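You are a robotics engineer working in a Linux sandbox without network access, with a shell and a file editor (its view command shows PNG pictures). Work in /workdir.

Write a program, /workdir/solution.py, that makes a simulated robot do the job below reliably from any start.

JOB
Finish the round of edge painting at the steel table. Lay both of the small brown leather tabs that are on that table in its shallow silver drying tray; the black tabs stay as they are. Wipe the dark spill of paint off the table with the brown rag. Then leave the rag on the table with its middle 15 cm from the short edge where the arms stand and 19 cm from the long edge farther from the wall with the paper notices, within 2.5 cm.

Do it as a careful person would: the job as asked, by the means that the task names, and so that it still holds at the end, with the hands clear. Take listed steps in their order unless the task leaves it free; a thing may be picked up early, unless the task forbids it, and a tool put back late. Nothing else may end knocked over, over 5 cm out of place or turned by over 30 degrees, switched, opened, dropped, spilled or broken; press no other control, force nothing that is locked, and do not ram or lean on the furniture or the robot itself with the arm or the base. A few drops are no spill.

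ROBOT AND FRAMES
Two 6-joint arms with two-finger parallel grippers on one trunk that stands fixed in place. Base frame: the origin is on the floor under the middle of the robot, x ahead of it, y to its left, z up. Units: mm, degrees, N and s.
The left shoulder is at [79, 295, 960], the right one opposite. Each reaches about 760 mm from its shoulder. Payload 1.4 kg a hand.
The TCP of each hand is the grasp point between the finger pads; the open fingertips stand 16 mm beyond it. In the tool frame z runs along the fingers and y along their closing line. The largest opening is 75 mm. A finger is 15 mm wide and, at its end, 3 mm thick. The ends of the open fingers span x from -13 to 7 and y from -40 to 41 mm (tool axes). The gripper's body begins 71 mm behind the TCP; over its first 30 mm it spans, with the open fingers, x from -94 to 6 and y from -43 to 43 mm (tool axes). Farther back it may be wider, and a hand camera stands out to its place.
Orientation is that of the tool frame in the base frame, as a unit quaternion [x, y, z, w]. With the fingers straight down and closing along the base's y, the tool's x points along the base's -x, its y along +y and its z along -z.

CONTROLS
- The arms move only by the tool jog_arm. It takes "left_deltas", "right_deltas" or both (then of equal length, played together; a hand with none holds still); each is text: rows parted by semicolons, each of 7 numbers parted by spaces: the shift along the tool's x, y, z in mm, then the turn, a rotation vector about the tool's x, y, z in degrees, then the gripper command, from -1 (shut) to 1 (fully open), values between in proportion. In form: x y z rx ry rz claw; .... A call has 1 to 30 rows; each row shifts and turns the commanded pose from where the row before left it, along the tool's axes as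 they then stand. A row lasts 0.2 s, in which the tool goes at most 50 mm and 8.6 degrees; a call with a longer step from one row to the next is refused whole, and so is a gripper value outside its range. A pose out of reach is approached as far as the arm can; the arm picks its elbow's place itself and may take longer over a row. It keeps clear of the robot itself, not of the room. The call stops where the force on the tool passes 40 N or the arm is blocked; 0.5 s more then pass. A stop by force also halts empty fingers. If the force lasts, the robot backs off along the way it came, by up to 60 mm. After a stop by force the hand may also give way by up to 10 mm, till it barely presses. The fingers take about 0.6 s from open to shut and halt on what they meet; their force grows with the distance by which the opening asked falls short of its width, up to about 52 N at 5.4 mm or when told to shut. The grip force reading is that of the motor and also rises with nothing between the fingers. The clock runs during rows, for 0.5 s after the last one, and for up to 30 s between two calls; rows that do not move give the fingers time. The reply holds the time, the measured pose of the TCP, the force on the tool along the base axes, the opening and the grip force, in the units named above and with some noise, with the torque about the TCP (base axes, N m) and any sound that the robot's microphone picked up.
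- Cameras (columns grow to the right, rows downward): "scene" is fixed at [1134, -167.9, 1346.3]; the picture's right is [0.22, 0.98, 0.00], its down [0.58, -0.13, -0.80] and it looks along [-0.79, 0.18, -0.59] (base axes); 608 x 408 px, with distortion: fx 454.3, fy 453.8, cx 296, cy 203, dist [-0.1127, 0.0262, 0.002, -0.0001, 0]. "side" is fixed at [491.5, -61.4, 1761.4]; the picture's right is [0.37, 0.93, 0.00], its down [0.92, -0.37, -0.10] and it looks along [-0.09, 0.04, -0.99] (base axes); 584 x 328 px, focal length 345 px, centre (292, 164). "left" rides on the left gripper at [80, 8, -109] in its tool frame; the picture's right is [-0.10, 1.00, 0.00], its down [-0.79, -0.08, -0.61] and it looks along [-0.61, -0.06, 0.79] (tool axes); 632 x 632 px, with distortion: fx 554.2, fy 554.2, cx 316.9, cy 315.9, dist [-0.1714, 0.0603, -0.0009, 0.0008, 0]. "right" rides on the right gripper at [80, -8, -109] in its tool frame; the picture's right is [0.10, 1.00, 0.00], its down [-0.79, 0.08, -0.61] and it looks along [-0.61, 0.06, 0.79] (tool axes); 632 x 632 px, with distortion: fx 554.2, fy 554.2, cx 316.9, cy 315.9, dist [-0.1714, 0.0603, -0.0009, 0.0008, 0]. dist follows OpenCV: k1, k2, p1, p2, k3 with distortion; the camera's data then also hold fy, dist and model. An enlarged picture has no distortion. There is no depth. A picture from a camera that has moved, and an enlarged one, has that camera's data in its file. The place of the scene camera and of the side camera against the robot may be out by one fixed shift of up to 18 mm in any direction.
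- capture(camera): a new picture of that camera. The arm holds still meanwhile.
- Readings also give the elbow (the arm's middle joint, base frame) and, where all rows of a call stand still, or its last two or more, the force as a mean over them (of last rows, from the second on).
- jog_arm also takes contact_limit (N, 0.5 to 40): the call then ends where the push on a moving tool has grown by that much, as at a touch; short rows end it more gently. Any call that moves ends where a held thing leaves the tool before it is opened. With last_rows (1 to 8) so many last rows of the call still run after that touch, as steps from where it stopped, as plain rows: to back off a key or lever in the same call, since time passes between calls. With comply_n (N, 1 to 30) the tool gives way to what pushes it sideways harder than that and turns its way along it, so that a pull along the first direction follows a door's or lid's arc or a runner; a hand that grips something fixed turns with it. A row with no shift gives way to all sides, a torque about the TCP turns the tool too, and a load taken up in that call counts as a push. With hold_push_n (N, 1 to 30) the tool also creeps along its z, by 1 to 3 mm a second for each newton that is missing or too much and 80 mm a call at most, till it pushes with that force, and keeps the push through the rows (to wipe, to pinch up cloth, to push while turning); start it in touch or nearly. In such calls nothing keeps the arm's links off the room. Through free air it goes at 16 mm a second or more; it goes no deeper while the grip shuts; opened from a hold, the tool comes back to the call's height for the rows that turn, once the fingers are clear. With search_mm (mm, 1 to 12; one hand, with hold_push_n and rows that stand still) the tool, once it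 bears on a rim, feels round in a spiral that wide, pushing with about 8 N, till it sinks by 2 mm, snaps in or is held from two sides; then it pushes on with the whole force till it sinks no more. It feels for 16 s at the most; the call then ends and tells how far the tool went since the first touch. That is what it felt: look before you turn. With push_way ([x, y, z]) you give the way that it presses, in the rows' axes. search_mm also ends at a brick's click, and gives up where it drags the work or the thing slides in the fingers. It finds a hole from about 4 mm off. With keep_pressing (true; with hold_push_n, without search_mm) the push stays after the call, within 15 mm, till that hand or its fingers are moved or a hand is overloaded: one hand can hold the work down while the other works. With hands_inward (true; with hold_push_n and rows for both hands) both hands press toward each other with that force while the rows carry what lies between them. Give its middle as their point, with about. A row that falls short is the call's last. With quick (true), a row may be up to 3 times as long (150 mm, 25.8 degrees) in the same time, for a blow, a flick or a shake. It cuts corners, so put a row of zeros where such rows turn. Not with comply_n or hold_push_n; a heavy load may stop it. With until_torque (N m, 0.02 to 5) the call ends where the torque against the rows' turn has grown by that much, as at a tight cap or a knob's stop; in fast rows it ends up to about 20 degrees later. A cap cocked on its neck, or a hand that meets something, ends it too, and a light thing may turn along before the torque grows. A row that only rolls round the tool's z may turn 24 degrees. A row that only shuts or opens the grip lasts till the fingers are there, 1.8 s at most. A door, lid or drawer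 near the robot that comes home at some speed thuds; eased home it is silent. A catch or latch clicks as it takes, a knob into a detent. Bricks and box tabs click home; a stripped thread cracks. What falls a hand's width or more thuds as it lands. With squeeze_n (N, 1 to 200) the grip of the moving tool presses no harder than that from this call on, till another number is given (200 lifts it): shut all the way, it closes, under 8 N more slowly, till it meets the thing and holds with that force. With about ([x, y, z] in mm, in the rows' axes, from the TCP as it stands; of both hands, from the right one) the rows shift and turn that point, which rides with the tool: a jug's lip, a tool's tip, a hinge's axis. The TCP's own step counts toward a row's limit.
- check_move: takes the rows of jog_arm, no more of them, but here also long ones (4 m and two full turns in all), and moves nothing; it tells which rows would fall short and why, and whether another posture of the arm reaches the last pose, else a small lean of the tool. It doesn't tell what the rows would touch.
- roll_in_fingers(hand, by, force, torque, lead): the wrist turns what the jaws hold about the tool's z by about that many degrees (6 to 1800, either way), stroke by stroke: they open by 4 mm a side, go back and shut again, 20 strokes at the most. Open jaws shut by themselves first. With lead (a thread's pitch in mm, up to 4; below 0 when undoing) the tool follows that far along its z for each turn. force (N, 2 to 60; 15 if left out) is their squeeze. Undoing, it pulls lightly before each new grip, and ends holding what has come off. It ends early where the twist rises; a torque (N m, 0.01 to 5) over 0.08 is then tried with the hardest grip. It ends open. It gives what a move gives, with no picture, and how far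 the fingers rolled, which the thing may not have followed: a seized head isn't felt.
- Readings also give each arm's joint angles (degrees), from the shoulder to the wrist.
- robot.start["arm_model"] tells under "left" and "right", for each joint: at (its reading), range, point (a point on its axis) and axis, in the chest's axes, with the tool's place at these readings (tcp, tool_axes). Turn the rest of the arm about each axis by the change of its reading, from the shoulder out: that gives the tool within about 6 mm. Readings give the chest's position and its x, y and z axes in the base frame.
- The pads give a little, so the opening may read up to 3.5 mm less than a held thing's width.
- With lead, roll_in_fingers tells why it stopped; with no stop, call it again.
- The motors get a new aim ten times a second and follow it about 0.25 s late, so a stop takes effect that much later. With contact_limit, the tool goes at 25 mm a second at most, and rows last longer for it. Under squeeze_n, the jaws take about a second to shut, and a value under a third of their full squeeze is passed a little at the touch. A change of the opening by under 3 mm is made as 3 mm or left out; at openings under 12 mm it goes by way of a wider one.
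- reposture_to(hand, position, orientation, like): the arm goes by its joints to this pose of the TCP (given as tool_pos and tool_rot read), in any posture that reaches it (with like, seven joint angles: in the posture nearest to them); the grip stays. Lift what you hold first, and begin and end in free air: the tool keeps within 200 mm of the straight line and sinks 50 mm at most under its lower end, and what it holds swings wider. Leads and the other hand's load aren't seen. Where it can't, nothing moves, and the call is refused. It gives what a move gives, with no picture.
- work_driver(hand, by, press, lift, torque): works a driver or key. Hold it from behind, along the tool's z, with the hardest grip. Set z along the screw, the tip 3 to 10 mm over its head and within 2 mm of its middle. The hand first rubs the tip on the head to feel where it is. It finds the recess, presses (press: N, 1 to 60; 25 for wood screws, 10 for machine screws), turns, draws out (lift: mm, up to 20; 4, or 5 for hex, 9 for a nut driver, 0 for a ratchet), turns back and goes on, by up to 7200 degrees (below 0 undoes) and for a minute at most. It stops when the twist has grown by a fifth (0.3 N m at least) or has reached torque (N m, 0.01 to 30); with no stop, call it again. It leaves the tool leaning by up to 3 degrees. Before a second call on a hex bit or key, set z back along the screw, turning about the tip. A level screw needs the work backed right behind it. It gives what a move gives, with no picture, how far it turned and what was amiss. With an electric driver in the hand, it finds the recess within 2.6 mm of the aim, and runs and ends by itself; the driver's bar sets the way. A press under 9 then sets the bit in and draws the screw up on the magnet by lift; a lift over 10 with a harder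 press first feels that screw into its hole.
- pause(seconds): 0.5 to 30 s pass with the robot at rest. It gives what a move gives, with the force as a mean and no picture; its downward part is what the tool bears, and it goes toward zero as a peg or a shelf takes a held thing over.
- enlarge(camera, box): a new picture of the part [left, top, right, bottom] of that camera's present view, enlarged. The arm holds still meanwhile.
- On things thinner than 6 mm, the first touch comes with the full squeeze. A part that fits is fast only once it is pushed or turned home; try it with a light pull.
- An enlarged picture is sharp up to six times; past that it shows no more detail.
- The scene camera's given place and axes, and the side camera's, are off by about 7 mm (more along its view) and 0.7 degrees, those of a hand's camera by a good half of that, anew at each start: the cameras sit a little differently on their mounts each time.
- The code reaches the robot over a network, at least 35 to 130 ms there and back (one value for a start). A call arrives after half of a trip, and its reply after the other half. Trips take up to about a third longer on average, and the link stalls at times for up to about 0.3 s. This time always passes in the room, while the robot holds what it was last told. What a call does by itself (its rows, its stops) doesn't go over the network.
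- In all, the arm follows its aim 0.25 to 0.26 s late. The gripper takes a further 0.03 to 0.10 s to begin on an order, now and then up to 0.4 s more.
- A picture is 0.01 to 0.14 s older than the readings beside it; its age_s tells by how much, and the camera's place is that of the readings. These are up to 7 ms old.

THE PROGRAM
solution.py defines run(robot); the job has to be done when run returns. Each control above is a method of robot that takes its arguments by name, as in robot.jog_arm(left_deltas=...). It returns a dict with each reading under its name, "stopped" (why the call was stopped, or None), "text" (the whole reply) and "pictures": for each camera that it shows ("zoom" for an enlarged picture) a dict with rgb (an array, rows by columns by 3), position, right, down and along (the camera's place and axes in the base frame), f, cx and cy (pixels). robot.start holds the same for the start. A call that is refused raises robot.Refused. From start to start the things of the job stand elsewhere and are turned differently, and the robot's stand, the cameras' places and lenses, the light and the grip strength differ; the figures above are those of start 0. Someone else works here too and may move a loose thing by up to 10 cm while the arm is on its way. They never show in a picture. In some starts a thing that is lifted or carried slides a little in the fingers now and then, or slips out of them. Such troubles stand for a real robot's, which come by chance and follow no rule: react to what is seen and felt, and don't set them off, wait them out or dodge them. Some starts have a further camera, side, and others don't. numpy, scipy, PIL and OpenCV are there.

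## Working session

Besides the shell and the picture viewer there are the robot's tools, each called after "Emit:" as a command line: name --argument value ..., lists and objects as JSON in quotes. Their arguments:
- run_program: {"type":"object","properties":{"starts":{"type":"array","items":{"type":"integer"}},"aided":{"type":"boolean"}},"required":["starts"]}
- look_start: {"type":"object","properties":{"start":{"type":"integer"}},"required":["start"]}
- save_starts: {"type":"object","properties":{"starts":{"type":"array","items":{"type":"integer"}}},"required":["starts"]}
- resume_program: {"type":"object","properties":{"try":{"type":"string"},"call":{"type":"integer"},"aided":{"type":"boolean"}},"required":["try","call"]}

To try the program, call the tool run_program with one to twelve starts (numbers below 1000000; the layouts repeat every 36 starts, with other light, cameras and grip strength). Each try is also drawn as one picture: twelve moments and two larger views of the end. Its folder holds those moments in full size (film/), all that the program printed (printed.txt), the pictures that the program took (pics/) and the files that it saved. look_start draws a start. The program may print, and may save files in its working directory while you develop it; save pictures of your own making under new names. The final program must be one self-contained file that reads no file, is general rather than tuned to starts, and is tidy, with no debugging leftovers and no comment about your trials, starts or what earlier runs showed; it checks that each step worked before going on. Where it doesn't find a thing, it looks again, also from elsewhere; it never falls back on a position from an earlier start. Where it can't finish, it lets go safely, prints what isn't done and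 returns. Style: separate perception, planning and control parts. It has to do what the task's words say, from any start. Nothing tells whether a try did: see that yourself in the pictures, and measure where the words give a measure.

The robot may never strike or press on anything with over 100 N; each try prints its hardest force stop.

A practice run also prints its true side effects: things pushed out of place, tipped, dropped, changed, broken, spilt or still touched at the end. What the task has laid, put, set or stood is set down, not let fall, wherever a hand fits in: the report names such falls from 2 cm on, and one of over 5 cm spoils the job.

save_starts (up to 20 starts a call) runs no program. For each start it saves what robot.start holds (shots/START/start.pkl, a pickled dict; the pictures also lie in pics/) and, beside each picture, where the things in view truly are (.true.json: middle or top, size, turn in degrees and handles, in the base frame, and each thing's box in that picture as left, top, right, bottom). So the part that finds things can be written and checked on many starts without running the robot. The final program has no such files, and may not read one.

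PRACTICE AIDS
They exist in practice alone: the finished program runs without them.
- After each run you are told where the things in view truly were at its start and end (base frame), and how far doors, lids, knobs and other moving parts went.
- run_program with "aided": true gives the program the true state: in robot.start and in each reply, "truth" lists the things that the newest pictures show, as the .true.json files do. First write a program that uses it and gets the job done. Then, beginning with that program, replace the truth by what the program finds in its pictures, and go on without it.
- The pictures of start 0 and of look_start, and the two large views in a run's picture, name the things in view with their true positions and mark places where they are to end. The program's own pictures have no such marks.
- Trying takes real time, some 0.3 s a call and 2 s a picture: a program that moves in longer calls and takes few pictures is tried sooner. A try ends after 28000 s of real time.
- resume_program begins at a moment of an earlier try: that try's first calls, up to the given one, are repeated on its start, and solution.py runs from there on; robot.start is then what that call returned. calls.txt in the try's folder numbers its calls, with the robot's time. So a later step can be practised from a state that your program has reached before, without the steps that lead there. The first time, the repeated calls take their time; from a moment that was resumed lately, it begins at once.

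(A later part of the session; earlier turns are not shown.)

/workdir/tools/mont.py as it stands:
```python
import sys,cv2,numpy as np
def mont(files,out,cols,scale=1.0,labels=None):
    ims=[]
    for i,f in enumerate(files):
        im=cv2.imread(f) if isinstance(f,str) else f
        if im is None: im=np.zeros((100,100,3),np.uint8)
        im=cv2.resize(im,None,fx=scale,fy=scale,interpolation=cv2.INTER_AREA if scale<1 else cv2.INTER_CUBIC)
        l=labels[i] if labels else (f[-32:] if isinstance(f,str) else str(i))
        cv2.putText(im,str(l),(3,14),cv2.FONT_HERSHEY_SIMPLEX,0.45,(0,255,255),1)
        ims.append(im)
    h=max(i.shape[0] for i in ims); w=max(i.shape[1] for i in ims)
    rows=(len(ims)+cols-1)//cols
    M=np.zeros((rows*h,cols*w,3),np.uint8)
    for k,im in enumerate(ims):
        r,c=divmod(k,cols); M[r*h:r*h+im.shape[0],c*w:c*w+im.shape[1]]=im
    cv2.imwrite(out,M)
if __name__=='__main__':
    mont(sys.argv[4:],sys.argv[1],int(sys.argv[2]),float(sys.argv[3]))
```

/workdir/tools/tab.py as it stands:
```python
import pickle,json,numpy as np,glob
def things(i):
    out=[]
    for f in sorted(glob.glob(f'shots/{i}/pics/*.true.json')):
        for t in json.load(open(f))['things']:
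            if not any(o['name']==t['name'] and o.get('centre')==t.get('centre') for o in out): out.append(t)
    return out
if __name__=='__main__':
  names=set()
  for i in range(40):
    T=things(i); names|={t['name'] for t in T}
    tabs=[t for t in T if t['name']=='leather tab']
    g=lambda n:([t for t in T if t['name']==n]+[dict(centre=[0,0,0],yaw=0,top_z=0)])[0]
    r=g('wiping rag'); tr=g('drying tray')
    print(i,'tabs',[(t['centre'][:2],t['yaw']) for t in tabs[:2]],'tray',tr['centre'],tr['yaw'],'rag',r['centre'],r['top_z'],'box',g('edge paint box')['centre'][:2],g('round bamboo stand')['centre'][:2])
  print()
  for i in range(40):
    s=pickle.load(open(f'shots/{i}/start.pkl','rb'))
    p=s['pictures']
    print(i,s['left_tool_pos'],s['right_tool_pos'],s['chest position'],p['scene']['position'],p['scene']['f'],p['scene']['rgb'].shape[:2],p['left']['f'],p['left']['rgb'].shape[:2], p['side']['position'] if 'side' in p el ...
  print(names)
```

Emit:
run_program --starts '[1012,1013,1014,1015,1016,1017,1018,1019,1020,1021,1022,1023]'

```text
start 1012: the program ran to its end; ended at 289 s after 283 calls; force stops 0; side effects: none; picture: runs/049_start1012/film.png
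truly, at the start (base frame, mm): leather tab middle [318.0, -26.0, 751.0], turned -73.0 degrees; drying tray middle [550.0, -195.0, 758.0], turned 0.0 degrees; leather tab middle [372.0, 35.0, 751.0], turned -90.0 degrees; wiping rag middle [386.0, 193.0, 760.0], its own corners [[307.0, 237.0, 759.0], [312.0, 141.0, 762.0], [460.0, 120.0, 757.0], [452.0, 213.0, 760.0]], 39% lying open; steel table top [880.0, 130.0, 750.0], turned -90.0 degrees; pink paint box flap middle [314.0, -102.0, 807.0], turned to -0.0 degrees (shut 0.0, open 115.0); edge paint box middle [310.0, -144.0, 788.0], turned -95.0 degrees; leather tab middle [290.0, -18.0, 751.0], turned -58.0 degrees; pink box roller middle [308.0, -174.0, 794.0], turned to 0.0 degrees (shut 0.0, open 360.0); leather tab middle [369.0, -46.0, 754.0], turned -45.0 degrees; leather tab middle [382.0, -26.0, 759.0], turned 2.0 degrees; leather tab middle [375.0, -68.0, 755.0], turned -63.0 degrees; leather tab middle [373.0, -32.0, 753.0], turned -13.0 degrees; leather tab middle [379.0, -28.0, 755.0], turned -7.0 degrees; leather tab middle [274.0, 57.0, 751.0], turned -88.0 degrees; round bamboo stand middle [324.0, -149.0, 759.0], turned -90.0 degrees
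truly, at the end (base frame, mm): leather tab middle [586.0, -210.0, 753.0], turned -81.0 degrees; drying tray middle [554.0, -207.0, 758.0], turned 0.0 degrees; leather tab middle [526.0, -200.0, 753.0], turned -170.0 degrees; wiping rag middle [395.0, 327.0, 760.0], its own corners [[321.0, 375.0, 759.0], [322.0, 272.0, 759.0], [469.0, 257.0, 762.0], [462.0, 349.0, 759.0]], 40% lying open; steel table top [880.0, 130.0, 750.0], turned -90.0 degrees; pink box roller middle [308.0, -174.0, 794.0], turned to 0.0 degrees (shut 0.0, open 360.0); edge paint box middle [310.0, -144.0, 788.0], turned -95.0 degrees; round bamboo stand middle [324.0, -149.0, 759.0], turned -90.0 degrees; pink paint box flap middle [314.0, -102.0, 807.0], turned to -0.0 degrees (shut 0.0, open 115.0); leather tab middle [434.0, -114.0, 753.0], turned -30.0 degrees; leather tab middle [410.0, -94.0, 761.0], turned 11.0 degrees; leather tab middle [420.0, -103.0, 753.0], turned 18.0 degrees; leather tab middle [394.0, -86.0, 755.0], turned -35.0 degrees; leather tab middle [423.0, -96.0, 759.0], turned -12.0 degrees; leather tab middle [448.0, 123.0, 751.0], turned -39.0 degrees; leather tab middle [297.0, 64.0, 751.0], turned -66.0 degrees
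truly, parts that move: pink paint box flap turns from 0 (shut) to 115 (open) degrees: -0 at the start, -0 to -0 on the way, -0 at the end; pink box roller turns from 0 (shut) to 360 (open) degrees: 0 at the start, 0 to 0 on the way, 0 at the end
Done.
t 288.6 calls 283

start 1013: the program ran to its end; ended at 485 s after 662 calls; force stops 0; side effects: none; picture: runs/049_start1013/film.png
truly, at the start (base frame, mm): leather tab middle [367.0, -85.0, 751.0], turned -106.0 degrees; drying tray middle [600.0, -245.0, 758.0], turned 0.0 degrees; leather tab middle [422.0, -15.0, 751.0], turned -90.0 degrees; wiping rag middle [436.0, 143.0, 760.0], its own corners [[357.0, 187.0, 759.0], [362.0, 91.0, 762.0], [510.0, 70.0, 757.0], [502.0, 163.0, 760.0]], 39% lying open; pink paint box flap middle [364.0, -152.0, 807.0], turned to -0.0 degrees (shut 0.0, open 115.0); leather tab middle [340.0, -68.0, 751.0], turned -58.0 degrees; edge paint box middle [360.0, -194.0, 788.0], turned -95.0 degrees; pink box roller middle [358.0, -224.0, 794.0], turned to 0.0 degrees (shut 0.0, open 360.0); leather tab middle [419.0, -96.0, 754.0], turned -45.0 degrees; leather tab middle [432.0, -76.0, 759.0], turned 2.0 degrees; leather tab middle [423.0, -82.0, 753.0], turned -13.0 degrees; leather tab middle [429.0, -78.0, 755.0], turned -7.0 degrees; leather tab middle [425.0, -118.0, 755.0], turned -63.0 degrees; leather tab middle [324.0, 7.0, 751.0], turned -88.0 degrees; leather tab middle [426.0, -52.0, 754.0], turned 37.0 degrees; leather tab middle [370.0, 3.0, 751.0], turned -68.0 degrees
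truly, at the end (base frame, mm): leather tab middle [622.0, -231.0, 755.0], turned 177.0 degrees; drying tray middle [598.0, -222.0, 758.0], turned 2.0 degrees; leather tab middle [634.0, -221.0, 753.0], turned -172.0 degrees; wiping rag middle [450.0, 271.0, 760.0], its own corners [[374.0, 315.0, 760.0], [377.0, 214.0, 760.0], [521.0, 201.0, 765.0], [517.0, 292.0, 759.0]], 40% lying open; steel table top [930.0, 80.0, 750.0], turned -90.0 degrees; pink box roller middle [358.0, -224.0, 794.0], turned to 0.0 degrees (shut 0.0, open 360.0); edge paint box middle [360.0, -194.0, 788.0], turned -95.0 degrees; round bamboo stand middle [374.0, -199.0, 759.0], turned -90.0 degrees; pink paint box flap middle [364.0, -152.0, 807.0], turned to -0.0 degrees (shut 0.0, open 115.0); leather tab middle [444.0, -137.0, 755.0], turned -35.0 degrees; leather tab middle [460.0, -144.0, 761.0], turned 11.0 degrees; leather tab middle [470.0, -153.0, 753.0], turned 18.0 degrees; leather tab middle [484.0, -164.0, 753.0], turned -29.0 degrees; leather tab middle [425.0, -118.0, 755.0], turned -62.0 degrees; leather tab middle [473.0, -146.0, 759.0], turned -12.0 degrees; leather tab middle [439.0, -123.0, 752.0], turned 10.0 degrees
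truly, parts that move: pink paint box flap turns from 0 (shut) to 115 (open) degrees: -0 at the start, -0 to -0 on the way, -0 at the end; pink box roller turns from 0 (shut) to 360 (open) degrees: 0 at the start, 0 to 0 on the way, 0 at the end
Tabs: no further brown tab was found.
Tabs: no further brown tab was found.
Tabs: no further brown tab was found.
Not done: not both brown tabs are in the tray.
t 484.7 calls 662

start 1014: the program ran to its end; ended at 282 s after 327 calls; force stops 0; side effects: none; picture: runs/049_start1014/film.png
truly, at the start (base frame, mm): leather tab middle [442.0, -35.0, 751.0], turned -90.0 degrees; drying tray middle [650.0, -195.0, 758.0], turned 0.0 degrees; leather tab middle [472.0, 35.0, 751.0], turned -90.0 degrees; wiping rag middle [486.0, 193.0, 760.0], its own corners [[407.0, 237.0, 759.0], [412.0, 141.0, 762.0], [560.0, 120.0, 757.0], [552.0, 213.0, 760.0]], 39% lying open; steel table top [980.0, 130.0, 750.0], turned -90.0 degrees; leather tab middle [396.0, 64.0, 751.0], turned -66.0 degrees; leather tab middle [374.0, 57.0, 751.0], turned -88.0 degrees; leather tab middle [420.0, 53.0, 751.0], turned -68.0 degrees; leather tab middle [489.0, 78.0, 751.0], turned -40.0 degrees; leather tab middle [497.0, 64.0, 753.0], turned -79.0 degrees; leather tab middle [549.0, 126.0, 751.0], turned -45.0 degrees; leather tab middle [520.0, 75.0, 752.0], turned 75.0 degrees; pink box roller middle [408.0, -174.0, 794.0], turned to 0.0 degrees (shut 0.0, open 360.0); leather tab middle [532.0, 80.0, 754.0], turned 33.0 degrees; leather tab middle [515.0, 52.0, 751.0], turned -96.0 degrees; leather tab middle [569.0, 92.0, 758.0], turned 1.0 degrees
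truly, at the end (base frame, mm): leather tab middle [620.0, -194.0, 753.0], turned -169.0 degrees; drying tray middle [651.0, -196.0, 758.0], turned 0.0 degrees; leather tab middle [687.0, -195.0, 753.0], turned -171.0 degrees; wiping rag middle [493.0, 325.0, 760.0], its own corners [[420.0, 372.0, 759.0], [418.0, 273.0, 761.0], [565.0, 252.0, 760.0], [560.0, 344.0, 759.0]], 40% lying open; steel table top [980.0, 130.0, 750.0], turned -90.0 degrees; pink box roller middle [408.0, -174.0, 794.0], turned to 0.0 degrees (shut 0.0, open 360.0); edge paint box middle [410.0, -144.0, 788.0], turned -95.0 degrees; round bamboo stand middle [424.0, -148.0, 759.0], turned -90.0 degrees; pink paint box flap middle [414.0, -102.0, 807.0], turned to -0.0 degrees (shut 0.0, open 115.0); leather tab middle [374.0, 57.0, 751.0], turned -88.0 degrees; leather tab middle [396.0, 64.0, 751.0], turned -66.0 degrees
truly, parts that move: pink box roller turns from 0 (shut) to 360 (open) degrees: 0 at the start, 0 to 0 on the way, 0 at the end; pink paint box flap turns from 0 (shut) to 115 (open) degrees: -0 at the start, -0 to -0 on the way, -0 at the end
Done.
t 281.6 calls 327

start 1015: the program ran to its end; ended at 307 s after 331 calls; force stops 0; side effects: none; picture: runs/049_start1015/film.png
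truly, at the start (base frame, mm): leather tab middle [372.0, -35.0, 751.0], turned 171.0 degrees; drying tray middle [600.0, -195.0, 758.0], turned 0.0 degrees; leather tab middle [422.0, 35.0, 751.0], turned -90.0 degrees; wiping rag middle [436.0, 193.0, 760.0], its own corners [[357.0, 237.0, 759.0], [362.0, 141.0, 762.0], [510.0, 120.0, 757.0], [502.0, 213.0, 760.0]], 39% lying open; pink paint box flap middle [364.0, -102.0, 807.0], turned to -0.0 degrees (shut 0.0, open 115.0); leather tab middle [340.0, -18.0, 751.0], turned -58.0 degrees; edge paint box middle [360.0, -144.0, 788.0], turned -95.0 degrees; leather tab middle [324.0, 57.0, 751.0], turned -88.0 degrees; pink box roller middle [358.0, -174.0, 794.0], turned to 0.0 degrees (shut 0.0, open 360.0); leather tab middle [347.0, 64.0, 751.0], turned -66.0 degrees; leather tab middle [370.0, 53.0, 751.0], turned -68.0 degrees; leather tab middle [419.0, -46.0, 754.0], turned -45.0 degrees; round bamboo stand middle [374.0, -149.0, 759.0], turned -90.0 degrees; leather tab middle [423.0, -32.0, 753.0], turned -13.0 degrees; leather tab middle [432.0, -26.0, 759.0], turned 2.0 degrees; leather tab middle [429.0, -28.0, 755.0], turned -7.0 degrees
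truly, at the end (base frame, mm): leather tab middle [561.0, -200.0, 753.0], turned -170.0 degrees; drying tray middle [602.0, -199.0, 758.0], turned 0.0 degrees; leather tab middle [627.0, -196.0, 753.0], turned -173.0 degrees; wiping rag middle [437.0, 335.0, 760.0], its own corners [[359.0, 379.0, 759.0], [366.0, 279.0, 760.0], [516.0, 267.0, 758.0], [503.0, 356.0, 759.0]], 41% lying open; steel table top [930.0, 130.0, 750.0], turned -90.0 degrees; pink box roller middle [358.0, -174.0, 794.0], turned to 0.0 degrees (shut 0.0, open 360.0); edge paint box middle [360.0, -144.0, 788.0], turned -95.0 degrees; round bamboo stand middle [374.0, -149.0, 759.0], turned -90.0 degrees; pink paint box flap middle [364.0, -102.0, 807.0], turned to -0.0 degrees (shut 0.0, open 115.0); leather tab middle [347.0, 64.0, 751.0], turned -66.0 degrees; leather tab middle [324.0, 57.0, 751.0], turned -88.0 degrees; leather tab middle [370.0, 53.0, 751.0], turned -68.0 degrees; leather tab middle [500.0, 127.0, 751.0], turned -50.0 degrees; leather tab middle [439.0, 77.0, 751.0], turned -40.0 degrees; leather tab middle [460.0, -94.0, 761.0], turned 11.0 degrees; leather tab middle [484.0, -114.0, 753.0], turned -30.0 degrees
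truly, parts that move: pink paint box flap turns from 0 (shut) to 115 (open) degrees: -0 at the start, -0 to -0 on the way, -0 at the end; pink box roller turns from 0 (shut) to 360 (open) degrees: 0 at the start, 0 to 0 on the way, 0 at the end
Done.
t 306.7 calls 331

start 1016: the program ran to its end; ended at 321 s after 324 calls; force stops 0; side effects: none; picture: runs/049_start1016/film.png
truly, at the start (base frame, mm): leather tab middle [369.0, -74.0, 751.0], turned 62.0 degrees; drying tray middle [600.0, -245.0, 758.0], turned 0.0 degrees; leather tab middle [422.0, -15.0, 751.0], turned -90.0 degrees; wiping rag middle [436.0, 143.0, 760.0], its own corners [[357.0, 187.0, 759.0], [362.0, 91.0, 762.0], [510.0, 70.0, 757.0], [502.0, 163.0, 760.0]], 39% lying open; steel table top [930.0, 80.0, 750.0], turned -90.0 degrees; pink paint box flap middle [364.0, -152.0, 807.0], turned to -0.0 degrees (shut 0.0, open 115.0); leather tab middle [340.0, -68.0, 751.0], turned -58.0 degrees; leather tab middle [324.0, 7.0, 751.0], turned -88.0 degrees; leather tab middle [347.0, 14.0, 751.0], turned -66.0 degrees; leather tab middle [439.0, 27.0, 751.0], turned -40.0 degrees; leather tab middle [499.0, 76.0, 751.0], turned -45.0 degrees; leather tab middle [370.0, 3.0, 751.0], turned -68.0 degrees; edge paint box middle [360.0, -194.0, 788.0], turned -95.0 degrees; leather tab middle [447.0, 14.0, 753.0], turned -79.0 degrees; leather tab middle [470.0, 25.0, 752.0], turned 75.0 degrees; leather tab middle [482.0, 30.0, 754.0], turned 33.0 degrees
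truly, at the end (base frame, mm): leather tab middle [627.0, -241.0, 753.0], turned 6.0 degrees; drying tray middle [593.0, -246.0, 758.0], turned 0.0 degrees; leather tab middle [554.0, -243.0, 753.0], turned -173.0 degrees; wiping rag middle [442.0, 281.0, 760.0], its own corners [[367.0, 330.0, 759.0], [371.0, 226.0, 758.0], [515.0, 211.0, 766.0], [509.0, 299.0, 759.0]], 40% lying open; steel table top [930.0, 80.0, 750.0], turned -90.0 degrees; pink box roller middle [358.0, -224.0, 794.0], turned to 0.0 degrees (shut 0.0, open 360.0); edge paint box middle [360.0, -194.0, 788.0], turned -95.0 degrees; round bamboo stand middle [374.0, -199.0, 759.0], turned -90.0 degrees; pink paint box flap middle [364.0, -152.0, 807.0], turned to -0.0 degrees (shut 0.0, open 115.0); leather tab middle [444.0, -136.0, 755.0], turned -35.0 degrees; leather tab middle [460.0, -144.0, 761.0], turned 11.0 degrees; leather tab middle [470.0, -153.0, 753.0], turned 18.0 degrees; leather tab middle [484.0, -164.0, 753.0], turned -30.0 degrees; leather tab middle [425.0, -118.0, 755.0], turned -63.0 degrees; leather tab middle [473.0, -146.0, 759.0], turned -12.0 degrees; leather tab middle [475.0, -136.0, 755.0], turned -127.0 degrees
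truly, parts that move: pink paint box flap turns from 0 (shut) to 115 (open) degrees: -0 at the start, -0 to -0 on the way, -0 at the end; pink box roller turns from 0 (shut) to 360 (open) degrees: 0 at the start, 0 to 0 on the way, 0 at the end
Done.
t 320.9 calls 324

start 1017: the program ran to its end; ended at 291 s after 314 calls; force stops 0; side effects: none; picture: runs/049_start1017/film.png
truly, at the start (base frame, mm): leather tab middle [372.0, -31.0, 751.0], turned -72.0 degrees; drying tray middle [600.0, -195.0, 758.0], turned 0.0 degrees; leather tab middle [422.0, 35.0, 751.0], turned -90.0 degrees; wiping rag middle [436.0, 193.0, 760.0], its own corners [[357.0, 237.0, 759.0], [362.0, 141.0, 762.0], [510.0, 120.0, 757.0], [502.0, 213.0, 760.0]], 39% lying open; steel table top [930.0, 130.0, 750.0], turned -90.0 degrees; leather tab middle [499.0, 126.0, 751.0], turned -45.0 degrees; leather tab middle [439.0, 77.0, 751.0], turned -40.0 degrees; leather tab middle [347.0, 64.0, 751.0], turned -66.0 degrees; leather tab middle [482.0, 80.0, 754.0], turned 33.0 degrees; leather tab middle [470.0, 75.0, 752.0], turned 75.0 degrees; leather tab middle [447.0, 64.0, 753.0], turned -79.0 degrees; leather tab middle [370.0, 53.0, 751.0], turned -68.0 degrees; leather tab middle [324.0, 57.0, 751.0], turned -88.0 degrees; leather tab middle [519.0, 92.0, 758.0], turned 1.0 degrees; leather tab middle [526.0, 96.0, 753.0], turned 3.0 degrees; leather tab middle [516.0, 82.0, 756.0], turned -33.0 degrees
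truly, at the end (base frame, mm): leather tab middle [563.0, -192.0, 753.0], turned -167.0 degrees; drying tray middle [597.0, -192.0, 758.0], turned 1.0 degrees; leather tab middle [628.0, -197.0, 753.0], turned -173.0 degrees; wiping rag middle [445.0, 320.0, 760.0], its own corners [[370.0, 366.0, 759.0], [372.0, 266.0, 760.0], [518.0, 250.0, 766.0], [511.0, 341.0, 759.0]], 40% lying open; steel table top [930.0, 130.0, 750.0], turned -90.0 degrees; pink box roller middle [358.0, -174.0, 794.0], turned to 0.0 degrees (shut 0.0, open 360.0); edge paint box middle [360.0, -144.0, 788.0], turned -95.0 degrees; round bamboo stand middle [374.0, -149.0, 759.0], turned -90.0 degrees; pink paint box flap middle [364.0, -102.0, 807.0], turned to -0.0 degrees (shut 0.0, open 115.0); leather tab middle [347.0, 64.0, 751.0], turned -66.0 degrees; leather tab middle [324.0, 57.0, 751.0], turned -88.0 degrees; leather tab middle [460.0, -94.0, 761.0], turned 11.0 degrees; leather tab middle [484.0, -114.0, 753.0], turned -30.0 degrees; leather tab middle [444.0, -86.0, 755.0], turned -35.0 degrees; leather tab middle [370.0, 53.0, 751.0], turned -68.0 degrees; leather tab middle [470.0, -103.0, 753.0], turned 18.0 degrees
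truly, parts that move: pink box roller turns from 0 (shut) to 360 (open) degrees: 0 at the start, 0 to 0 on the way, 0 at the end; pink paint box flap turns from 0 (shut) to 115 (open) degrees: -0 at the start, -0 to -0 on the way, -0 at the end
Done.
t 290.9 calls 314

start 1018: the program ran to its end; ended at 288 s after 329 calls; force stops 0; side effects: none; picture: runs/049_start1018/film.png
truly, at the start (base frame, mm): leather tab middle [424.0, -24.0, 751.0], turned 59.0 degrees; drying tray middle [650.0, -195.0, 758.0], turned 0.0 degrees; leather tab middle [457.0, 43.0, 751.0], turned 166.0 degrees; wiping rag middle [486.0, 193.0, 760.0], its own corners [[407.0, 237.0, 759.0], [412.0, 141.0, 762.0], [560.0, 120.0, 757.0], [552.0, 213.0, 760.0]], 39% lying open; steel table top [980.0, 130.0, 750.0], turned -90.0 degrees; leather tab middle [374.0, 57.0, 751.0], turned -88.0 degrees; leather tab middle [397.0, 64.0, 751.0], turned -66.0 degrees; pink box roller middle [408.0, -174.0, 794.0], turned to 0.0 degrees (shut 0.0, open 360.0); leather tab middle [420.0, 53.0, 751.0], turned -68.0 degrees; leather tab middle [489.0, 77.0, 751.0], turned -40.0 degrees; edge paint box middle [410.0, -144.0, 788.0], turned -95.0 degrees; leather tab middle [497.0, 64.0, 753.0], turned -79.0 degrees; leather tab middle [549.0, 126.0, 751.0], turned -45.0 degrees; leather tab middle [520.0, 75.0, 752.0], turned 75.0 degrees; round bamboo stand middle [424.0, -149.0, 759.0], turned -90.0 degrees; leather tab middle [532.0, 80.0, 754.0], turned 33.0 degrees
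truly, at the end (base frame, mm): leather tab middle [615.0, -199.0, 753.0], turned 13.0 degrees; drying tray middle [649.0, -192.0, 758.0], turned 1.0 degrees; leather tab middle [671.0, -201.0, 753.0], turned 102.0 degrees; wiping rag middle [490.0, 333.0, 760.0], its own corners [[407.0, 368.0, 759.0], [426.0, 268.0, 757.0], [574.0, 274.0, 761.0], [551.0, 365.0, 759.0]], 40% lying open; steel table top [980.0, 130.0, 750.0], turned -90.0 degrees; pink box roller middle [408.0, -174.0, 794.0], turned to 0.0 degrees (shut 0.0, open 360.0); edge paint box middle [410.0, -144.0, 788.0], turned -95.0 degrees; round bamboo stand middle [424.0, -149.0, 759.0], turned -90.0 degrees; pink paint box flap middle [414.0, -102.0, 807.0], turned to -0.0 degrees (shut 0.0, open 115.0); leather tab middle [374.0, 57.0, 751.0], turned -88.0 degrees; leather tab middle [397.0, 64.0, 751.0], turned -66.0 degrees
truly, parts that move: pink box roller turns from 0 (shut) to 360 (open) degrees: 0 at the start, 0 to 0 on the way, 0 at the end; pink paint box flap turns from 0 (shut) to 115 (open) degrees: -0 at the start, -0 to -0 on the way, -0 at the end
Done.
t 288.1 calls 329

start 1019: the program ran to its end; ended at 308 s after 333 calls; force stops 0; side effects: none; picture: runs/049_start1019/film.png
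truly, at the start (base frame, mm): leather tab middle [428.0, -84.0, 751.0], turned -94.0 degrees; drying tray middle [650.0, -245.0, 758.0], turned 0.0 degrees; leather tab middle [472.0, -15.0, 751.0], turned -90.0 degrees; wiping rag middle [486.0, 143.0, 760.0], its own corners [[407.0, 187.0, 759.0], [412.0, 91.0, 762.0], [560.0, 70.0, 757.0], [552.0, 163.0, 760.0]], 39% lying open; steel table top [980.0, 80.0, 750.0], turned -90.0 degrees; leather tab middle [374.0, 7.0, 751.0], turned -88.0 degrees; leather tab middle [397.0, 14.0, 751.0], turned -66.0 degrees; leather tab middle [420.0, 3.0, 751.0], turned -68.0 degrees; pink box roller middle [408.0, -224.0, 794.0], turned to 0.0 degrees (shut 0.0, open 360.0); leather tab middle [489.0, 27.0, 751.0], turned -40.0 degrees; leather tab middle [497.0, 14.0, 753.0], turned -79.0 degrees; leather tab middle [390.0, -68.0, 751.0], turned -58.0 degrees; edge paint box middle [410.0, -194.0, 788.0], turned -95.0 degrees; leather tab middle [520.0, 25.0, 752.0], turned 75.0 degrees; leather tab middle [532.0, 30.0, 754.0], turned 33.0 degrees; leather tab middle [549.0, 76.0, 751.0], turned -45.0 degrees
truly, at the end (base frame, mm): leather tab middle [670.0, -240.0, 753.0], turned -175.0 degrees; drying tray middle [650.0, -245.0, 758.0], turned 0.0 degrees; leather tab middle [603.0, -244.0, 753.0], turned -175.0 degrees; wiping rag middle [492.0, 281.0, 760.0], its own corners [[415.0, 325.0, 759.0], [421.0, 223.0, 759.0], [570.0, 215.0, 760.0], [557.0, 306.0, 760.0]], 40% lying open; steel table top [980.0, 80.0, 750.0], turned -90.0 degrees; pink box roller middle [408.0, -224.0, 794.0], turned to 0.0 degrees (shut 0.0, open 360.0); edge paint box middle [410.0, -194.0, 788.0], turned -95.0 degrees; round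 bamboo stand middle [424.0, -199.0, 759.0], turned -90.0 degrees; pink paint box flap middle [414.0, -152.0, 807.0], turned to -0.0 degrees (shut 0.0, open 115.0); leather tab middle [494.0, -136.0, 755.0], turned -35.0 degrees; leather tab middle [510.0, -144.0, 761.0], turned 11.0 degrees; leather tab middle [475.0, -118.0, 755.0], turned -63.0 degrees; leather tab middle [390.0, -68.0, 751.0], turned -58.0 degrees; leather tab middle [520.0, -153.0, 753.0], turned 18.0 degrees; leather tab middle [534.0, -164.0, 753.0], turned -30.0 degrees; leather tab middle [523.0, -146.0, 759.0], turned -12.0 degrees
truly, parts that move: pink box roller turns from 0 (shut) to 360 (open) degrees: 0 at the start, 0 to 0 on the way, 0 at the end; pink paint box flap turns from 0 (shut) to 115 (open) degrees: -0 at the start, -0 to -0 on the way, -0 at the end
Done.
t 308.3 calls 333

start 1020: the program ran to its end; ended at 339 s after 366 calls; force stops 0; side effects: none; picture: runs/049_start1020/film.png
truly, at the start (base frame, mm): leather tab middle [442.0, -135.0, 751.0], turned -90.0 degrees; drying tray middle [650.0, -295.0, 758.0], turned 0.0 degrees; leather tab middle [466.0, -58.0, 751.0], turned 145.0 degrees; wiping rag middle [486.0, 93.0, 760.0], its own corners [[407.0, 137.0, 759.0], [412.0, 41.0, 762.0], [560.0, 20.0, 757.0], [552.0, 113.0, 760.0]], 39% lying open; steel table top [980.0, 30.0, 750.0], turned -90.0 degrees; pink paint box flap middle [414.0, -202.0, 807.0], turned to -0.0 degrees (shut 0.0, open 115.0); leather tab middle [390.0, -118.0, 751.0], turned -58.0 degrees; leather tab middle [374.0, -43.0, 751.0], turned -88.0 degrees; edge paint box middle [410.0, -244.0, 788.0], turned -95.0 degrees; leather tab middle [396.0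, -36.0, 751.0], turned -66.0 degrees; pink box roller middle [408.0, -274.0, 794.0], turned to 0.0 degrees (shut 0.0, open 360.0); leather tab middle [420.0, -47.0, 751.0], turned -68.0 degrees; leather tab middle [469.0, -146.0, 754.0], turned -45.0 degrees; leather tab middle [482.0, -126.0, 759.0], turned 2.0 degrees; leather tab middle [473.0, -132.0, 753.0], turned -13.0 degrees; leather tab middle [476.0, -102.0, 754.0], turned 37.0 degrees
truly, at the end (base frame, mm): leather tab middle [658.0, -286.0, 753.0], turned -175.0 degrees; drying tray middle [645.0, -294.0, 758.0], turned -1.0 degrees; leather tab middle [594.0, -297.0, 753.0], turned -6.0 degrees; wiping rag middle [495.0, 224.0, 760.0], its own corners [[422.0, 271.0, 759.0], [421.0, 169.0, 758.0], [568.0, 153.0, 763.0], [562.0, 244.0, 759.0]], 40% lying open; steel table top [980.0, 30.0, 750.0], turned -90.0 degrees; pink box roller middle [408.0, -274.0, 794.0], turned to 0.0 degrees (shut 0.0, open 360.0); edge paint box middle [410.0, -244.0, 788.0], turned -95.0 degrees; pink paint box flap middle [414.0, -202.0, 807.0], turned to -0.0 degrees (shut 0.0, open 115.0); round bamboo stand middle [424.0, -249.0, 759.0], turned -90.0 degrees; leather tab middle [390.0, -118.0, 751.0], turned -58.0 degrees; leather tab middle [494.0, -187.0, 755.0], turned -35.0 degrees; leather tab middle [476.0, -168.0, 755.0], turned -64.0 degrees; leather tab middle [510.0, -194.0, 761.0], turned 11.0 degrees; leather tab middle [489.0, -173.0, 752.0], turned 10.0 degrees; leather tab middle [520.0, -203.0, 753.0], turned 18.0 degrees; leather tab middle [523.0, -196.0, 759.0], turned -12.0 degrees
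truly, parts that move: pink paint box flap turns from 0 (shut) to 115 (open) degrees: -0 at the start, -0 to -0 on the way, -0 at the end; pink box roller turns from 0 (shut) to 360 (open) degrees: 0 at the start, 0 to 0 on the way, 0 at the end
Tabs: the fingers missed the tab.
Done.
t 339.4 calls 366

start 1021: the program ran to its end; ended at 325 s after 334 calls; force stops 0; side effects: none; picture: runs/049_start1021/film.png
truly, at the start (base frame, mm): leather tab middle [342.0, -135.0, 751.0], turned -90.0 degrees; drying tray middle [550.0, -295.0, 758.0], turned 0.0 degrees; leather tab middle [372.0, -65.0, 751.0], turned -90.0 degrees; wiping rag middle [386.0, 93.0, 760.0], its own corners [[307.0, 137.0, 759.0], [312.0, 41.0, 762.0], [460.0, 20.0, 757.0], [452.0, 113.0, 760.0]], 39% lying open; steel table top [880.0, 30.0, 750.0], turned -90.0 degrees; pink paint box flap middle [314.0, -202.0, 807.0], turned to -0.0 degrees (shut 0.0, open 115.0); leather tab middle [449.0, 26.0, 751.0], turned -45.0 degrees; leather tab middle [290.0, -118.0, 751.0], turned -58.0 degrees; leather tab middle [274.0, -43.0, 751.0], turned -88.0 degrees; leather tab middle [296.0, -36.0, 751.0], turned -66.0 degrees; leather tab middle [320.0, -47.0, 751.0], turned -68.0 degrees; leather tab middle [389.0, -23.0, 751.0], turned -40.0 degrees; edge paint box middle [310.0, -244.0, 788.0], turned -95.0 degrees; leather tab middle [432.0, -20.0, 754.0], turned 33.0 degrees; leather tab middle [420.0, -25.0, 752.0], turned 75.0 degrees; leather tab middle [469.0, -8.0, 758.0], turned 1.0 degrees
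truly, at the end (base frame, mm): leather tab middle [577.0, -301.0, 753.0], turned -179.0 degrees; drying tray middle [550.0, -299.0, 758.0], turned 0.0 degrees; leather tab middle [509.0, -298.0, 753.0], turned -178.0 degrees; wiping rag middle [275.0, 214.0, 751.0], its own corners [[229.0, 259.0, 707.0], [221.0, 159.0, 716.0], [341.0, 142.0, 764.0], [337.0, 234.0, 759.0]], 34% lying open; steel table top [880.0, 30.0, 750.0], turned -90.0 degrees; pink box roller middle [308.0, -274.0, 794.0], turned to 0.0 degrees (shut 0.0, open 360.0); edge paint box middle [310.0, -244.0, 788.0], turned -95.0 degrees; pink paint box flap middle [314.0, -202.0, 807.0], turned to -0.0 degrees (shut 0.0, open 115.0); round bamboo stand middle [324.0, -249.0, 759.0], turned -90.0 degrees; leather tab middle [410.0, -194.0, 761.0], turned 11.0 degrees; leather tab middle [394.0, -187.0, 755.0], turned -35.0 degrees; leather tab middle [420.0, -203.0, 753.0], turned 18.0 degrees; leather tab middle [434.0, -214.0, 753.0], turned -29.0 degrees; leather tab middle [423.0, -196.0, 759.0], turned -12.0 degrees; leather tab middle [375.0, -168.0, 755.0], turned -63.0 degrees; leather tab middle [418.0, -185.0, 757.0], turned -88.0 degrees
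truly, parts that move: pink paint box flap turns from 0 (shut) to 115 (open) degrees: -0 at the start, -0 to -0 on the way, -0 at the end; pink box roller turns from 0 (shut) to 360 (open) degrees: 0 at the start, 0 to 0 on the way, 0 at the end
Tabs: the fingers missed the tab.
Done.
t 325.2 calls 334

start 1022: the program ran to its end; ended at 287 s after 295 calls; force stops 0; side effects: none; picture: runs/049_start1022/film.png
truly, at the start (base frame, mm): leather tab middle [342.0, -85.0, 751.0], turned -90.0 degrees; drying tray middle [550.0, -245.0, 758.0], turned 0.0 degrees; leather tab middle [366.0, -8.0, 751.0], turned -145.0 degrees; wiping rag middle [386.0, 143.0, 760.0], its own corners [[307.0, 187.0, 759.0], [312.0, 91.0, 762.0], [460.0, 70.0, 757.0], [452.0, 163.0, 760.0]], 39% lying open; steel table top [880.0, 80.0, 750.0], turned -90.0 degrees; pink paint box flap middle [314.0, -152.0, 807.0], turned to -0.0 degrees (shut 0.0, open 115.0); edge paint box middle [310.0, -194.0, 788.0], turned -95.0 degrees; pink box roller middle [308.0, -224.0, 794.0], turned to 0.0 degrees (shut 0.0, open 360.0); leather tab middle [369.0, -96.0, 754.0], turned -45.0 degrees; leather tab middle [290.0, -68.0, 751.0], turned -58.0 degrees; leather tab middle [375.0, -118.0, 755.0], turned -63.0 degrees; leather tab middle [382.0, -76.0, 759.0], turned 2.0 degrees; leather tab middle [393.0, -99.0, 759.0], turned -43.0 degrees; leather tab middle [373.0, -82.0, 753.0], turned -13.0 degrees; leather tab middle [379.0, -78.0, 755.0], turned -7.0 degrees; round bamboo stand middle [324.0, -199.0, 759.0], turned -90.0 degrees
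truly, at the end (base frame, mm): leather tab middle [576.0, -256.0, 753.0], turned -88.0 degrees; drying tray middle [553.0, -253.0, 758.0], turned 0.0 degrees; leather tab middle [509.0, -260.0, 753.0], turned -175.0 degrees; wiping rag middle [397.0, 268.0, 760.0], its own corners [[325.0, 315.0, 759.0], [322.0, 217.0, 764.0], [467.0, 195.0, 763.0], [465.0, 287.0, 759.0]], 40% lying open; steel table top [880.0, 80.0, 750.0], turned -90.0 degrees; pink box roller middle [308.0, -224.0, 794.0], turned to 0.0 degrees (shut 0.0, open 360.0); edge paint box middle [310.0, -194.0, 788.0], turned -95.0 degrees; round bamboo stand middle [324.0, -199.0, 759.0], turned -90.0 degrees; pink paint box flap middle [314.0, -152.0, 807.0], turned to -0.0 degrees (shut 0.0, open 115.0); leather tab middle [410.0, -144.0, 761.0], turned 11.0 degrees; leather tab middle [434.0, -164.0, 753.0], turned -30.0 degrees; leather tab middle [420.0, -153.0, 753.0], turned 18.0 degrees; leather tab middle [394.0, -136.0, 755.0], turned -35.0 degrees; leather tab middle [423.0, -146.0, 759.0], turned -12.0 degrees; leather tab middle [375.0, -118.0, 755.0], turned -63.0 degrees; leather tab middle [389.0, -123.0, 752.0], turned 10.0 degrees
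truly, parts that move: pink paint box flap turns from 0 (shut) to 115 (open) degrees: -0 at the start, -0 to -0 on the way, -0 at the end; pink box roller turns from 0 (shut) to 360 (open) degrees: 0 at the start, 0 to 0 on the way, 0 at the end
Done.
t 287.1 calls 295

start 1023: the program ran to its end; ended at 299 s after 276 calls; force stops 0; side effects: none; picture: runs/049_start1023/film.png
truly, at the start (base frame, mm): leather tab middle [324.0, -137.0, 751.0], turned 134.0 degrees; drying tray middle [550.0, -295.0, 758.0], turned 0.0 degrees; leather tab middle [372.0, -65.0, 751.0], turned -90.0 degrees; wiping rag middle [386.0, 93.0, 760.0], its own corners [[307.0, 137.0, 759.0], [312.0, 41.0, 762.0], [460.0, 20.0, 757.0], [452.0, 113.0, 760.0]], 39% lying open; steel table top [880.0, 30.0, 750.0], turned -90.0 degrees; pink paint box flap middle [314.0, -202.0, 807.0], turned to -0.0 degrees (shut 0.0, open 115.0); edge paint box middle [310.0, -244.0, 788.0], turned -95.0 degrees; leather tab middle [449.0, 26.0, 751.0], turned -45.0 degrees; pink box roller middle [308.0, -274.0, 794.0], turned to 0.0 degrees (shut 0.0, open 360.0); leather tab middle [389.0, -23.0, 751.0], turned -40.0 degrees; leather tab middle [432.0, -20.0, 754.0], turned 33.0 degrees; leather tab middle [290.0, -118.0, 751.0], turned -58.0 degrees; leather tab middle [420.0, -25.0, 752.0], turned 75.0 degrees; leather tab middle [469.0, -8.0, 758.0], turned 1.0 degrees; leather tab middle [369.0, -146.0, 754.0], turned -45.0 degrees; leather tab middle [397.0, -36.0, 753.0], turned -79.0 degrees
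truly, at the end (base frame, mm): leather tab middle [586.0, -291.0, 753.0], turned 1.0 degrees; drying tray middle [551.0, -303.0, 758.0], turned 1.0 degrees; leather tab middle [516.0, -301.0, 753.0], turned 176.0 degrees; wiping rag middle [398.0, 217.0, 760.0], its own corners [[326.0, 267.0, 759.0], [320.0, 167.0, 763.0], [464.0, 140.0, 764.0], [466.0, 232.0, 759.0]], 40% lying open; steel table top [880.0, 30.0, 750.0], turned -90.0 degrees; pink box roller middle [308.0, -274.0, 794.0], turned to 0.0 degrees (shut 0.0, open 360.0); edge paint box middle [310.0, -244.0, 788.0], turned -95.0 degrees; pink paint box flap middle [314.0, -202.0, 807.0], turned to -0.0 degrees (shut 0.0, open 115.0); round bamboo stand middle [324.0, -249.0, 759.0], turned -90.0 degrees; leather tab middle [410.0, -194.0, 761.0], turned 11.0 degrees; leather tab middle [394.0, -186.0, 755.0], turned -35.0 degrees; leather tab middle [420.0, -203.0, 753.0], turned 18.0 degrees; leather tab middle [434.0, -214.0, 753.0], turned -30.0 degrees; leather tab middle [423.0, -196.0, 759.0], turned -12.0 degrees; leather tab middle [375.0, -168.0, 755.0], turned -63.0 degrees; leather tab middle [389.0, -173.0, 752.0], turned 10.0 degrees
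truly, parts that move: pink paint box flap turns from 0 (shut) to 115 (open) degrees: -0 at the start, -0 to -0 on the way, -0 at the end; pink box roller turns from 0 (shut) to 360 (open) degrees: 0 at the start, 0 to 0 on the way, 0 at the end
Done.
t 298.9 calls 276
```

```bash
cd /workdir && grep -n -E "find_rag|rag_to_edges|shift_to_place|take_rag|stain_left|find_spill|let_go None left|travel.*left" runs/049_start1021/trace.txt | cut -c1-190; grep drag_to runs/049_start1021/trace.txt | tail -4| cut -c1-190; ls runs/049_start1021/pics | grep png | tail -22 | tr '\n' ' '
```

```text
1:[  0    0.0] let_go None left tip [360.  161.3 925.3] lag [0. 0. 0.] gap 75.0 lean 0
98:[214  208.6] find_rag -> Rag([386.4  84.5 762. ] 17820 True)
99:[216  211.2] travel True left tip [349.4 198.3 933.3] lag [-0.5  1.   1.4] gap 75.0 lean 0
101:[218  211.2] find_spill -> Spill([386.4 208.5 750. ] ev 1.00)
102:[220  213.1] travel True left tip [358.7 273.  903.3] lag [ 0.4 -0.5 -0.7] gap 75.0 lean 0
103:[221  213.1] find_spill -> Spill([382.8 203.1 750. ] ev 1.00)
104:[221  213.1] let_go None left tip [358.7 273.  903.3] lag [ 0.4 -0.5 -0.7] gap 75.0 lean 0
105:[223  215.4] travel True left tip [323.9  84.  964.3] lag [-1.6 -0.3  1.8] gap 75.0 lean 1
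106:[224  215.4] find_rag -> Rag([382.4 101.2 762. ] 18848 True)
107:[226  217.6] travel True left tip [383.6  96.7 813. ] lag [ 1.1 -4.3  6. ] gap 60.1 lean 1
108:[227  217.6] find_rag -> Rag([391.8  97.  762. ] 13128 False)
113:[240  236.1] take_rag tip [386.2  94.9 756.9] lag [ 4.4 -5.6 14.9] gap 11.2 lean 1 rag [382.4 101.2 762. ]
128:[271  278.9] let_go None left tip [367.6 314.3 835.1] lag [-1.8 -0.8 -3.9] gap 59.7 lean 1
129:[273  280.5] travel True left tip [353.1 266.7 899.9] lag [-1.5 -1.3 -4.1] gap 74.8 lean 1
130:[274  280.5] stain_left -> 0.00445354
131:[276  282.4] travel True left tip [353.1 137.2 905.4] lag [-1.8 -0.7  1.4] gap 74.8 lean 1
132:[277  282.4] stain_left -> 0.0053619146
133:[277  282.4] let_go None left tip [353.1 137.2 905.4] lag [-1.8 -0.7  1.4] gap 74.8 lean 1
134:[279  285.2] travel True left tip [ 248.7  353.1 1005.8] lag [-0.  -0.  -3.2] gap 74.8 lean 0
135:[280  285.2] find_rag -> Rag([370.5 306.6 762. ] 18560 False)
136:[280  285.2] rag_to_edges -> {}
137:[280  285.2] shift_to_place -> None
138:[287  285.2] travel False left tip [ 248.7  353.1 1005.8] lag [-0.  -0.  -3.2] gap 74.8 lean 0
139:[287  285.2] let_go None left tip [ 248.7  353.1 1005.8] lag [-0.  -0.  -3.2] gap 74.8 lean 0
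140:[289  287.1] find_rag -> Rag([389.5 302.1 762. ] 19848 True)
141:[289  287.1] rag_to_edges -> {180: np.float64(276.0), 90: np.float64(100.5)}
142:[290  287.1] find_rag -> Rag([383.4 305.4 762. ] 17784 True)
143:[290  287.1] rag_to_edges -> {180: np.float64(136.5), 90: np.float64(102.0)}
144:[290  287.1] shift_to_place -> [-126.   -88.7    0. ]
145:[292  289.2] travel True left tip [319.8 320.1 962.8] lag [-2.1  2.   0.3] gap 74.8 lean 0
146:[293  289.2] find_rag -> Rag([377.5 310.7 762. ] 18848 True)
147:[295  291.4] travel True left tip [379.8 313.  809.5] lag [2.2 2.3 2.5] gap 59.7 lean 0
148:[296  291.4] find_rag -> Rag([387.6 313.  762. ] 13444 False)
153:[309  310.3] take_rag tip [380.5 312.8 756.2] lag [ 3.1  0.6 14.2] gap 11.1 lean 1 rag [377.5 310.7 762. ]
156:[316  321.0] let_go None left tip [236.3 223.5 834.2] lag [-2.4  0.5 -4.8] gap 59.8 lean 1
157:[323  321.0] travel False left tip [236.3 223.5 834.2] lag [-2.4  0.5 -4.8] gap 59.8 lean 1
158:[330  321.0] travel False left tip [236.3 223.5 834.2] lag [-2.4  0.5 -4.8] gap 59.8 lean 1
159:[330  321.0] let_go None left tip [236.3 223.5 834.2] lag [-2.4  0.5 -4.8] gap 59.8 lean 1
160:[332  323.9] find_rag -> Rag([264.8 205.8 762. ] 18308 True)
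161:[332  323.9] rag_to_edges -> {180: np.float64(151.5), 90: np.float64(195.0)}
162:[333  323.9] find_rag -> Rag([282.8 205.9 762. ] 14860 True)
163:[333  323.9] rag_to_edges -> {180: np.float64(135.0), 90: np.float64(201.0)}
164:[333  323.9] shift_to_place -> [6.8 8.  0. ]
165:[333  323.9] let_go None left tip [249.  419.2 953.6] lag [-1.  -0.8  0.5] gap 74.8 lean 0
[262  265.4] drag_to tip [403.2 242.  756.1] lag [  6.7 -19.7  14.1] gap 11.1 lean 4 rag [396.8 263.1 762. ]
[264  268.0] drag_to tip [404.1 147.8 757.3] lag [ 7.6  5.  15.3] gap 11.1 lean 2 rag [396.8 143.1 762. ]
[266  271.2] drag_to tip [403.  298.1 755.6] lag [ 19.8 -18.7  13.5] gap 11.1 lean 6 rag [382.8 318.1 762. ]
[311  313.4] drag_to tip [298.4 219.2 755.2] lag [49.4 -0.9 13. ] gap 11.1 lean 10 rag [246.6 218.5 762. ]
179_zoom.png 189_right.png 190_zoom.png 209_right.png 218_scene.png 219_side.png 240_right.png 242_scene.png 245_left.png 246_left.png 249_left.png 252_left.png 255_left.png 307_left.png 310_left.png 313_left.png 322_scene.png 323_side.png 326_left.png 329_left.png 367_scene.png 368_side.png 
```

```bash
cd /workdir && grep -v -E "fit_tab|is_over|travel" runs/049_start1013/trace.txt | head -52 | cut -c1-180
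```

```text
[  0    0.0] let_go None left tip [341.2 199.6 924.4] lag [0. 0. 0.] gap 75.0 lean 0
[  1    2.2] let_go None right tip [327.  -73.3 926.1] lag [0. 0. 0.] gap 75.0 lean 1
[  2    2.2] find_tray -> Flat([ 627. -261.  766.] yaw 0 tilt [0. 0.])
[  7    7.8] find_tray -> Flat([ 618. -246.  766.] yaw 0 tilt [0. 0.])
[  7    7.8] tabs_in_tray [] box (array([ 402.5, -186.7,  750. ]), 14304)
[ 10    9.8] measure_camera_offset -> [0.6 0.1 2.7]
[ 25   19.7] find_tray -> Flat([ 668.9 -247.7  766. ] yaw -3 tilt [0. 0.])
[ 25   19.7] tabs_in_tray [] box (array([ 402.5, -186.7,  750. ]), 14304)
[ 28   22.7] find_tray -> Flat([ 626.9 -259.7  766. ] yaw 0 tilt [0. 0.])
[ 29   22.7] find_tray -> None
[ 32   25.4] survey (array([ 376.9, -170.6,  750. ]), 11728)
[ 33   25.4] choose_pinch Pinch(yaw 0 spot [0. 0.] gap 22.0 m 2.9 lean 0)
[ 37   30.7] set_gap None right tip [421.7   3.4 810.3] lag [0.9 1.9 8.1] gap 22.1 lean 1
[ 50   44.9] sink_to False right tip [418.5   3.  763.6] lag [0.2 0.2 3.7] gap 22.1 lean 1
[ 65   57.6] sink_to False right tip [416.8   3.6 758.4] lag [ 0.6 -1.2  2.4] gap 22.1 lean 0
[ 75   65.5] sink_to True right tip [417.8   4.2 753.2] lag [ 1.  -0.   9.2] gap 22.1 lean 0
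[ 75   65.5] reach_round tip [417.8   4.2 753.2] lag [ 1.  -0.   9.2] gap 22.1 lean 0
[ 76   67.7] set_gap None right tip [418.6   4.7 753.4] lag [1.8 0.6 9.4] gap 15.1 lean 0
[ 77   69.4] set_gap None right tip [418.8   4.6 753.4] lag [2.  0.5 9.4] gap 14.3 lean 0
[ 79   71.6] is_brown_at -> True
[ 79   71.6] pick_up tip [416.8   1.8 784. ] lag [ -1.6  -2.5 -10. ] gap 14.3 lean 1
[ 93   76.9] carry_over tip [ 634.7 -245.8  790.7] lag [0.6 0.1 2.7] gap 14.3 lean 24
[ 94   76.9] find_tray -> Flat([ 668.  -246.7  766. ] yaw -3 tilt [0. 0.])
[102   87.0] sink_to True right tip [ 641.  -244.6  769.3] lag [12.   1.1 18.3] gap 14.3 lean 26
[103   88.8] set_gap None right tip [ 641.4 -244.4  766.7] lag [12.3  1.3 15.7] gap 15.1 lean 27
[104   90.7] set_gap None right tip [ 639.3 -244.8  764.7] lag [10.3  0.9 13.7] gap 25.2 lean 26
[106   93.5] let_go None right tip [ 618.6 -247.   835. ] lag [ 2.7 -0.1 -5.4] gap 25.2 lean 24
[106   93.5] let_go None right tip [ 618.6 -247.   835. ] lag [ 2.7 -0.1 -5.4] gap 25.2 lean 24
[112   95.3] find_tray -> None
[113   95.3] find_tray -> Flat([ 665. -253.  766.] yaw 0 tilt [0. 0.])
[119   99.9] find_tray -> None
[120   99.9] find_tray -> None
[125  105.8] find_tray -> None
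[130  107.9] find_tray -> None
[133  110.4] find_tray -> None
[137  113.3] find_tray -> Flat([ 595. -241.  766.] yaw 0 tilt [0. 0.])
[141  115.8] find_tray -> Flat([ 598. -252.  766.] yaw 0 tilt [0. 0.])
[141  115.8] tabs_in_tray [array([ 46.1,  -4.1, -14. ])] box (array([ 374.1, -190.4,  750. ]), 14992)
[192  141.7] survey (array([ 368. , -176.9,  750. ]), 13638)
[193  141.7] choose_pinch Pinch(yaw 0 spot [-0.  -0.5] gap 21.0 m 1.7 lean -6)
[197  146.9] set_gap None right tip [367.5 -73.5 804.7] lag [0.6 0.4 4.4] gap 21.0 lean 5
[204  155.2] sink_to False right tip [364.2 -70.1 765.1] lag [2.8 1.4 5.4] gap 21.0 lean 5
[208  157.6] sink_to False right tip [362.7 -69.1 761.1] lag [3.  1.2 5.7] gap 21.0 lean 5
[222  169.5] sink_to False right tip [361.3 -69.3 750.1] lag [-3.1 -5.5 12. ] gap 21.0 lean 7
[222  169.5] reach_round tip [361.3 -69.3 750.1] lag [-3.1 -5.5 12. ] gap 21.0 lean 7
[223  172.0] set_gap None right tip [365.  -68.5 750.2] lag [ 0.5 -4.7 12.1] gap 1.9 lean 7
[224  173.8] set_gap None right tip [365.  -68.5 750.2] lag [ 0.5 -4.7 12.1] gap 1.9 lean 7
[226  176.2] is_brown_at -> True
[226  176.2] pick_up tip [362.7 -72.1 786.4] lag [-2.2 -3.6 -7.6] gap 1.9 lean 7
[231  180.5] carry_over tip [ 564.7 -252.3  791.1] lag [ 1.6 -0.2  3.1] gap 1.9 lean 6
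[232  180.5] find_tray -> Flat([ 664.9 -249.5  766. ] yaw 3 tilt [0. 0.])
[244  183.3] carry_over tip [ 633.9 -250.2  799.1] lag [ 3.5  1.2 11. ] gap 1.9 lean 20
```

```bash
cd /workdir && ls runs/049_start1013/pics | grep png | head -32 | tr '\n' ' '; python3 - <<'EOF'
import sys; sys.path.insert(0,'tools')
from mont import mont
d='runs/049_start1021/pics/'
mont([d+n for n in ('313_left.png','322_scene.png','323_side.png','367_scene.png','368_side.png')],'view/a.png',3,0.85)
EOF
cat tools/lib.py
```

```text
000_left.png 000_right.png 000_scene.png 000_side.png 002_scene.png 008_right.png 011_right.png 016_right.png 020_right.png 021_zoom.png 022_right.png 023_zoom.png 028_right.png 031_scene.png 032_side.png 035_right.png 039_right.png 040_zoom.png 057_right.png 058_zoom.png 075_right.png 076_zoom.png 090_right.png 106_scene.png 127_right.png 128_scene.png 134_right.png 135_side.png 141_right.png 146_right.png 150_right.png 154_right.png import sys,glob,json,pickle,os; sys.path.insert(0,'/workdir/tools')
from mont import mont
exec(''.join(open(f).read() for f in sorted(glob.glob('/workdir/src/*.py'))))
np.set_printoptions(precision=2,suppress=True,linewidth=200)
def pic(f):
    j=json.load(open(f[:-4]+'.json')); j['rgb']=cv2.imread(f)[...,::-1].copy(); return j
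def bgr(v): return np.uint8(np.clip(v.rgb[...,::-1],0,255)).copy()
def start(i): return pickle.load(open(f'/workdir/shots/{i}/start.pkl','rb'))
from tab import things

_s0=start(0)
def _mount(side):
    p=_s0['pictures'][side]; R=Rotation.from_quat(_s0[side+'_tool_rot']); C=Rotation.from_matrix(np.array([p['right'],p['down'],p['along']]).T)
    return R.inv().apply(np.array(p['position'])-_s0[side+'_tool_pos']),R.inv()*C
def hand_pose(p,side):
    t,M=_mount(side); R=Rotation.from_matrix(np.array([p['right'],p['down'],p['along']]).T)*M.inv()
    return np.array(p['position'])-R.apply(t),R
def hview(f,gap=75,off=(0,0,0)):
    side='left' if 'left' in os.path.basename(f) else 'right'; p=pic(f); pos,R=hand_pose(p,side)
    return View(p,R.apply(off),None,[pos+R.apply(b) for b in hand_bodies(gap)])
def num(f): return int(os.path.basename(f).split('_')[0])
def pics(run,kind): return sorted(glob.glob(f'runs/{run}/pics/*_{kind}.png'),key=num)
def tabletop(i):
    t=[t for t in things(i) if t['name']=='drying tray'][0]; return np.array(t['centre'])-[600,-245,758]
```

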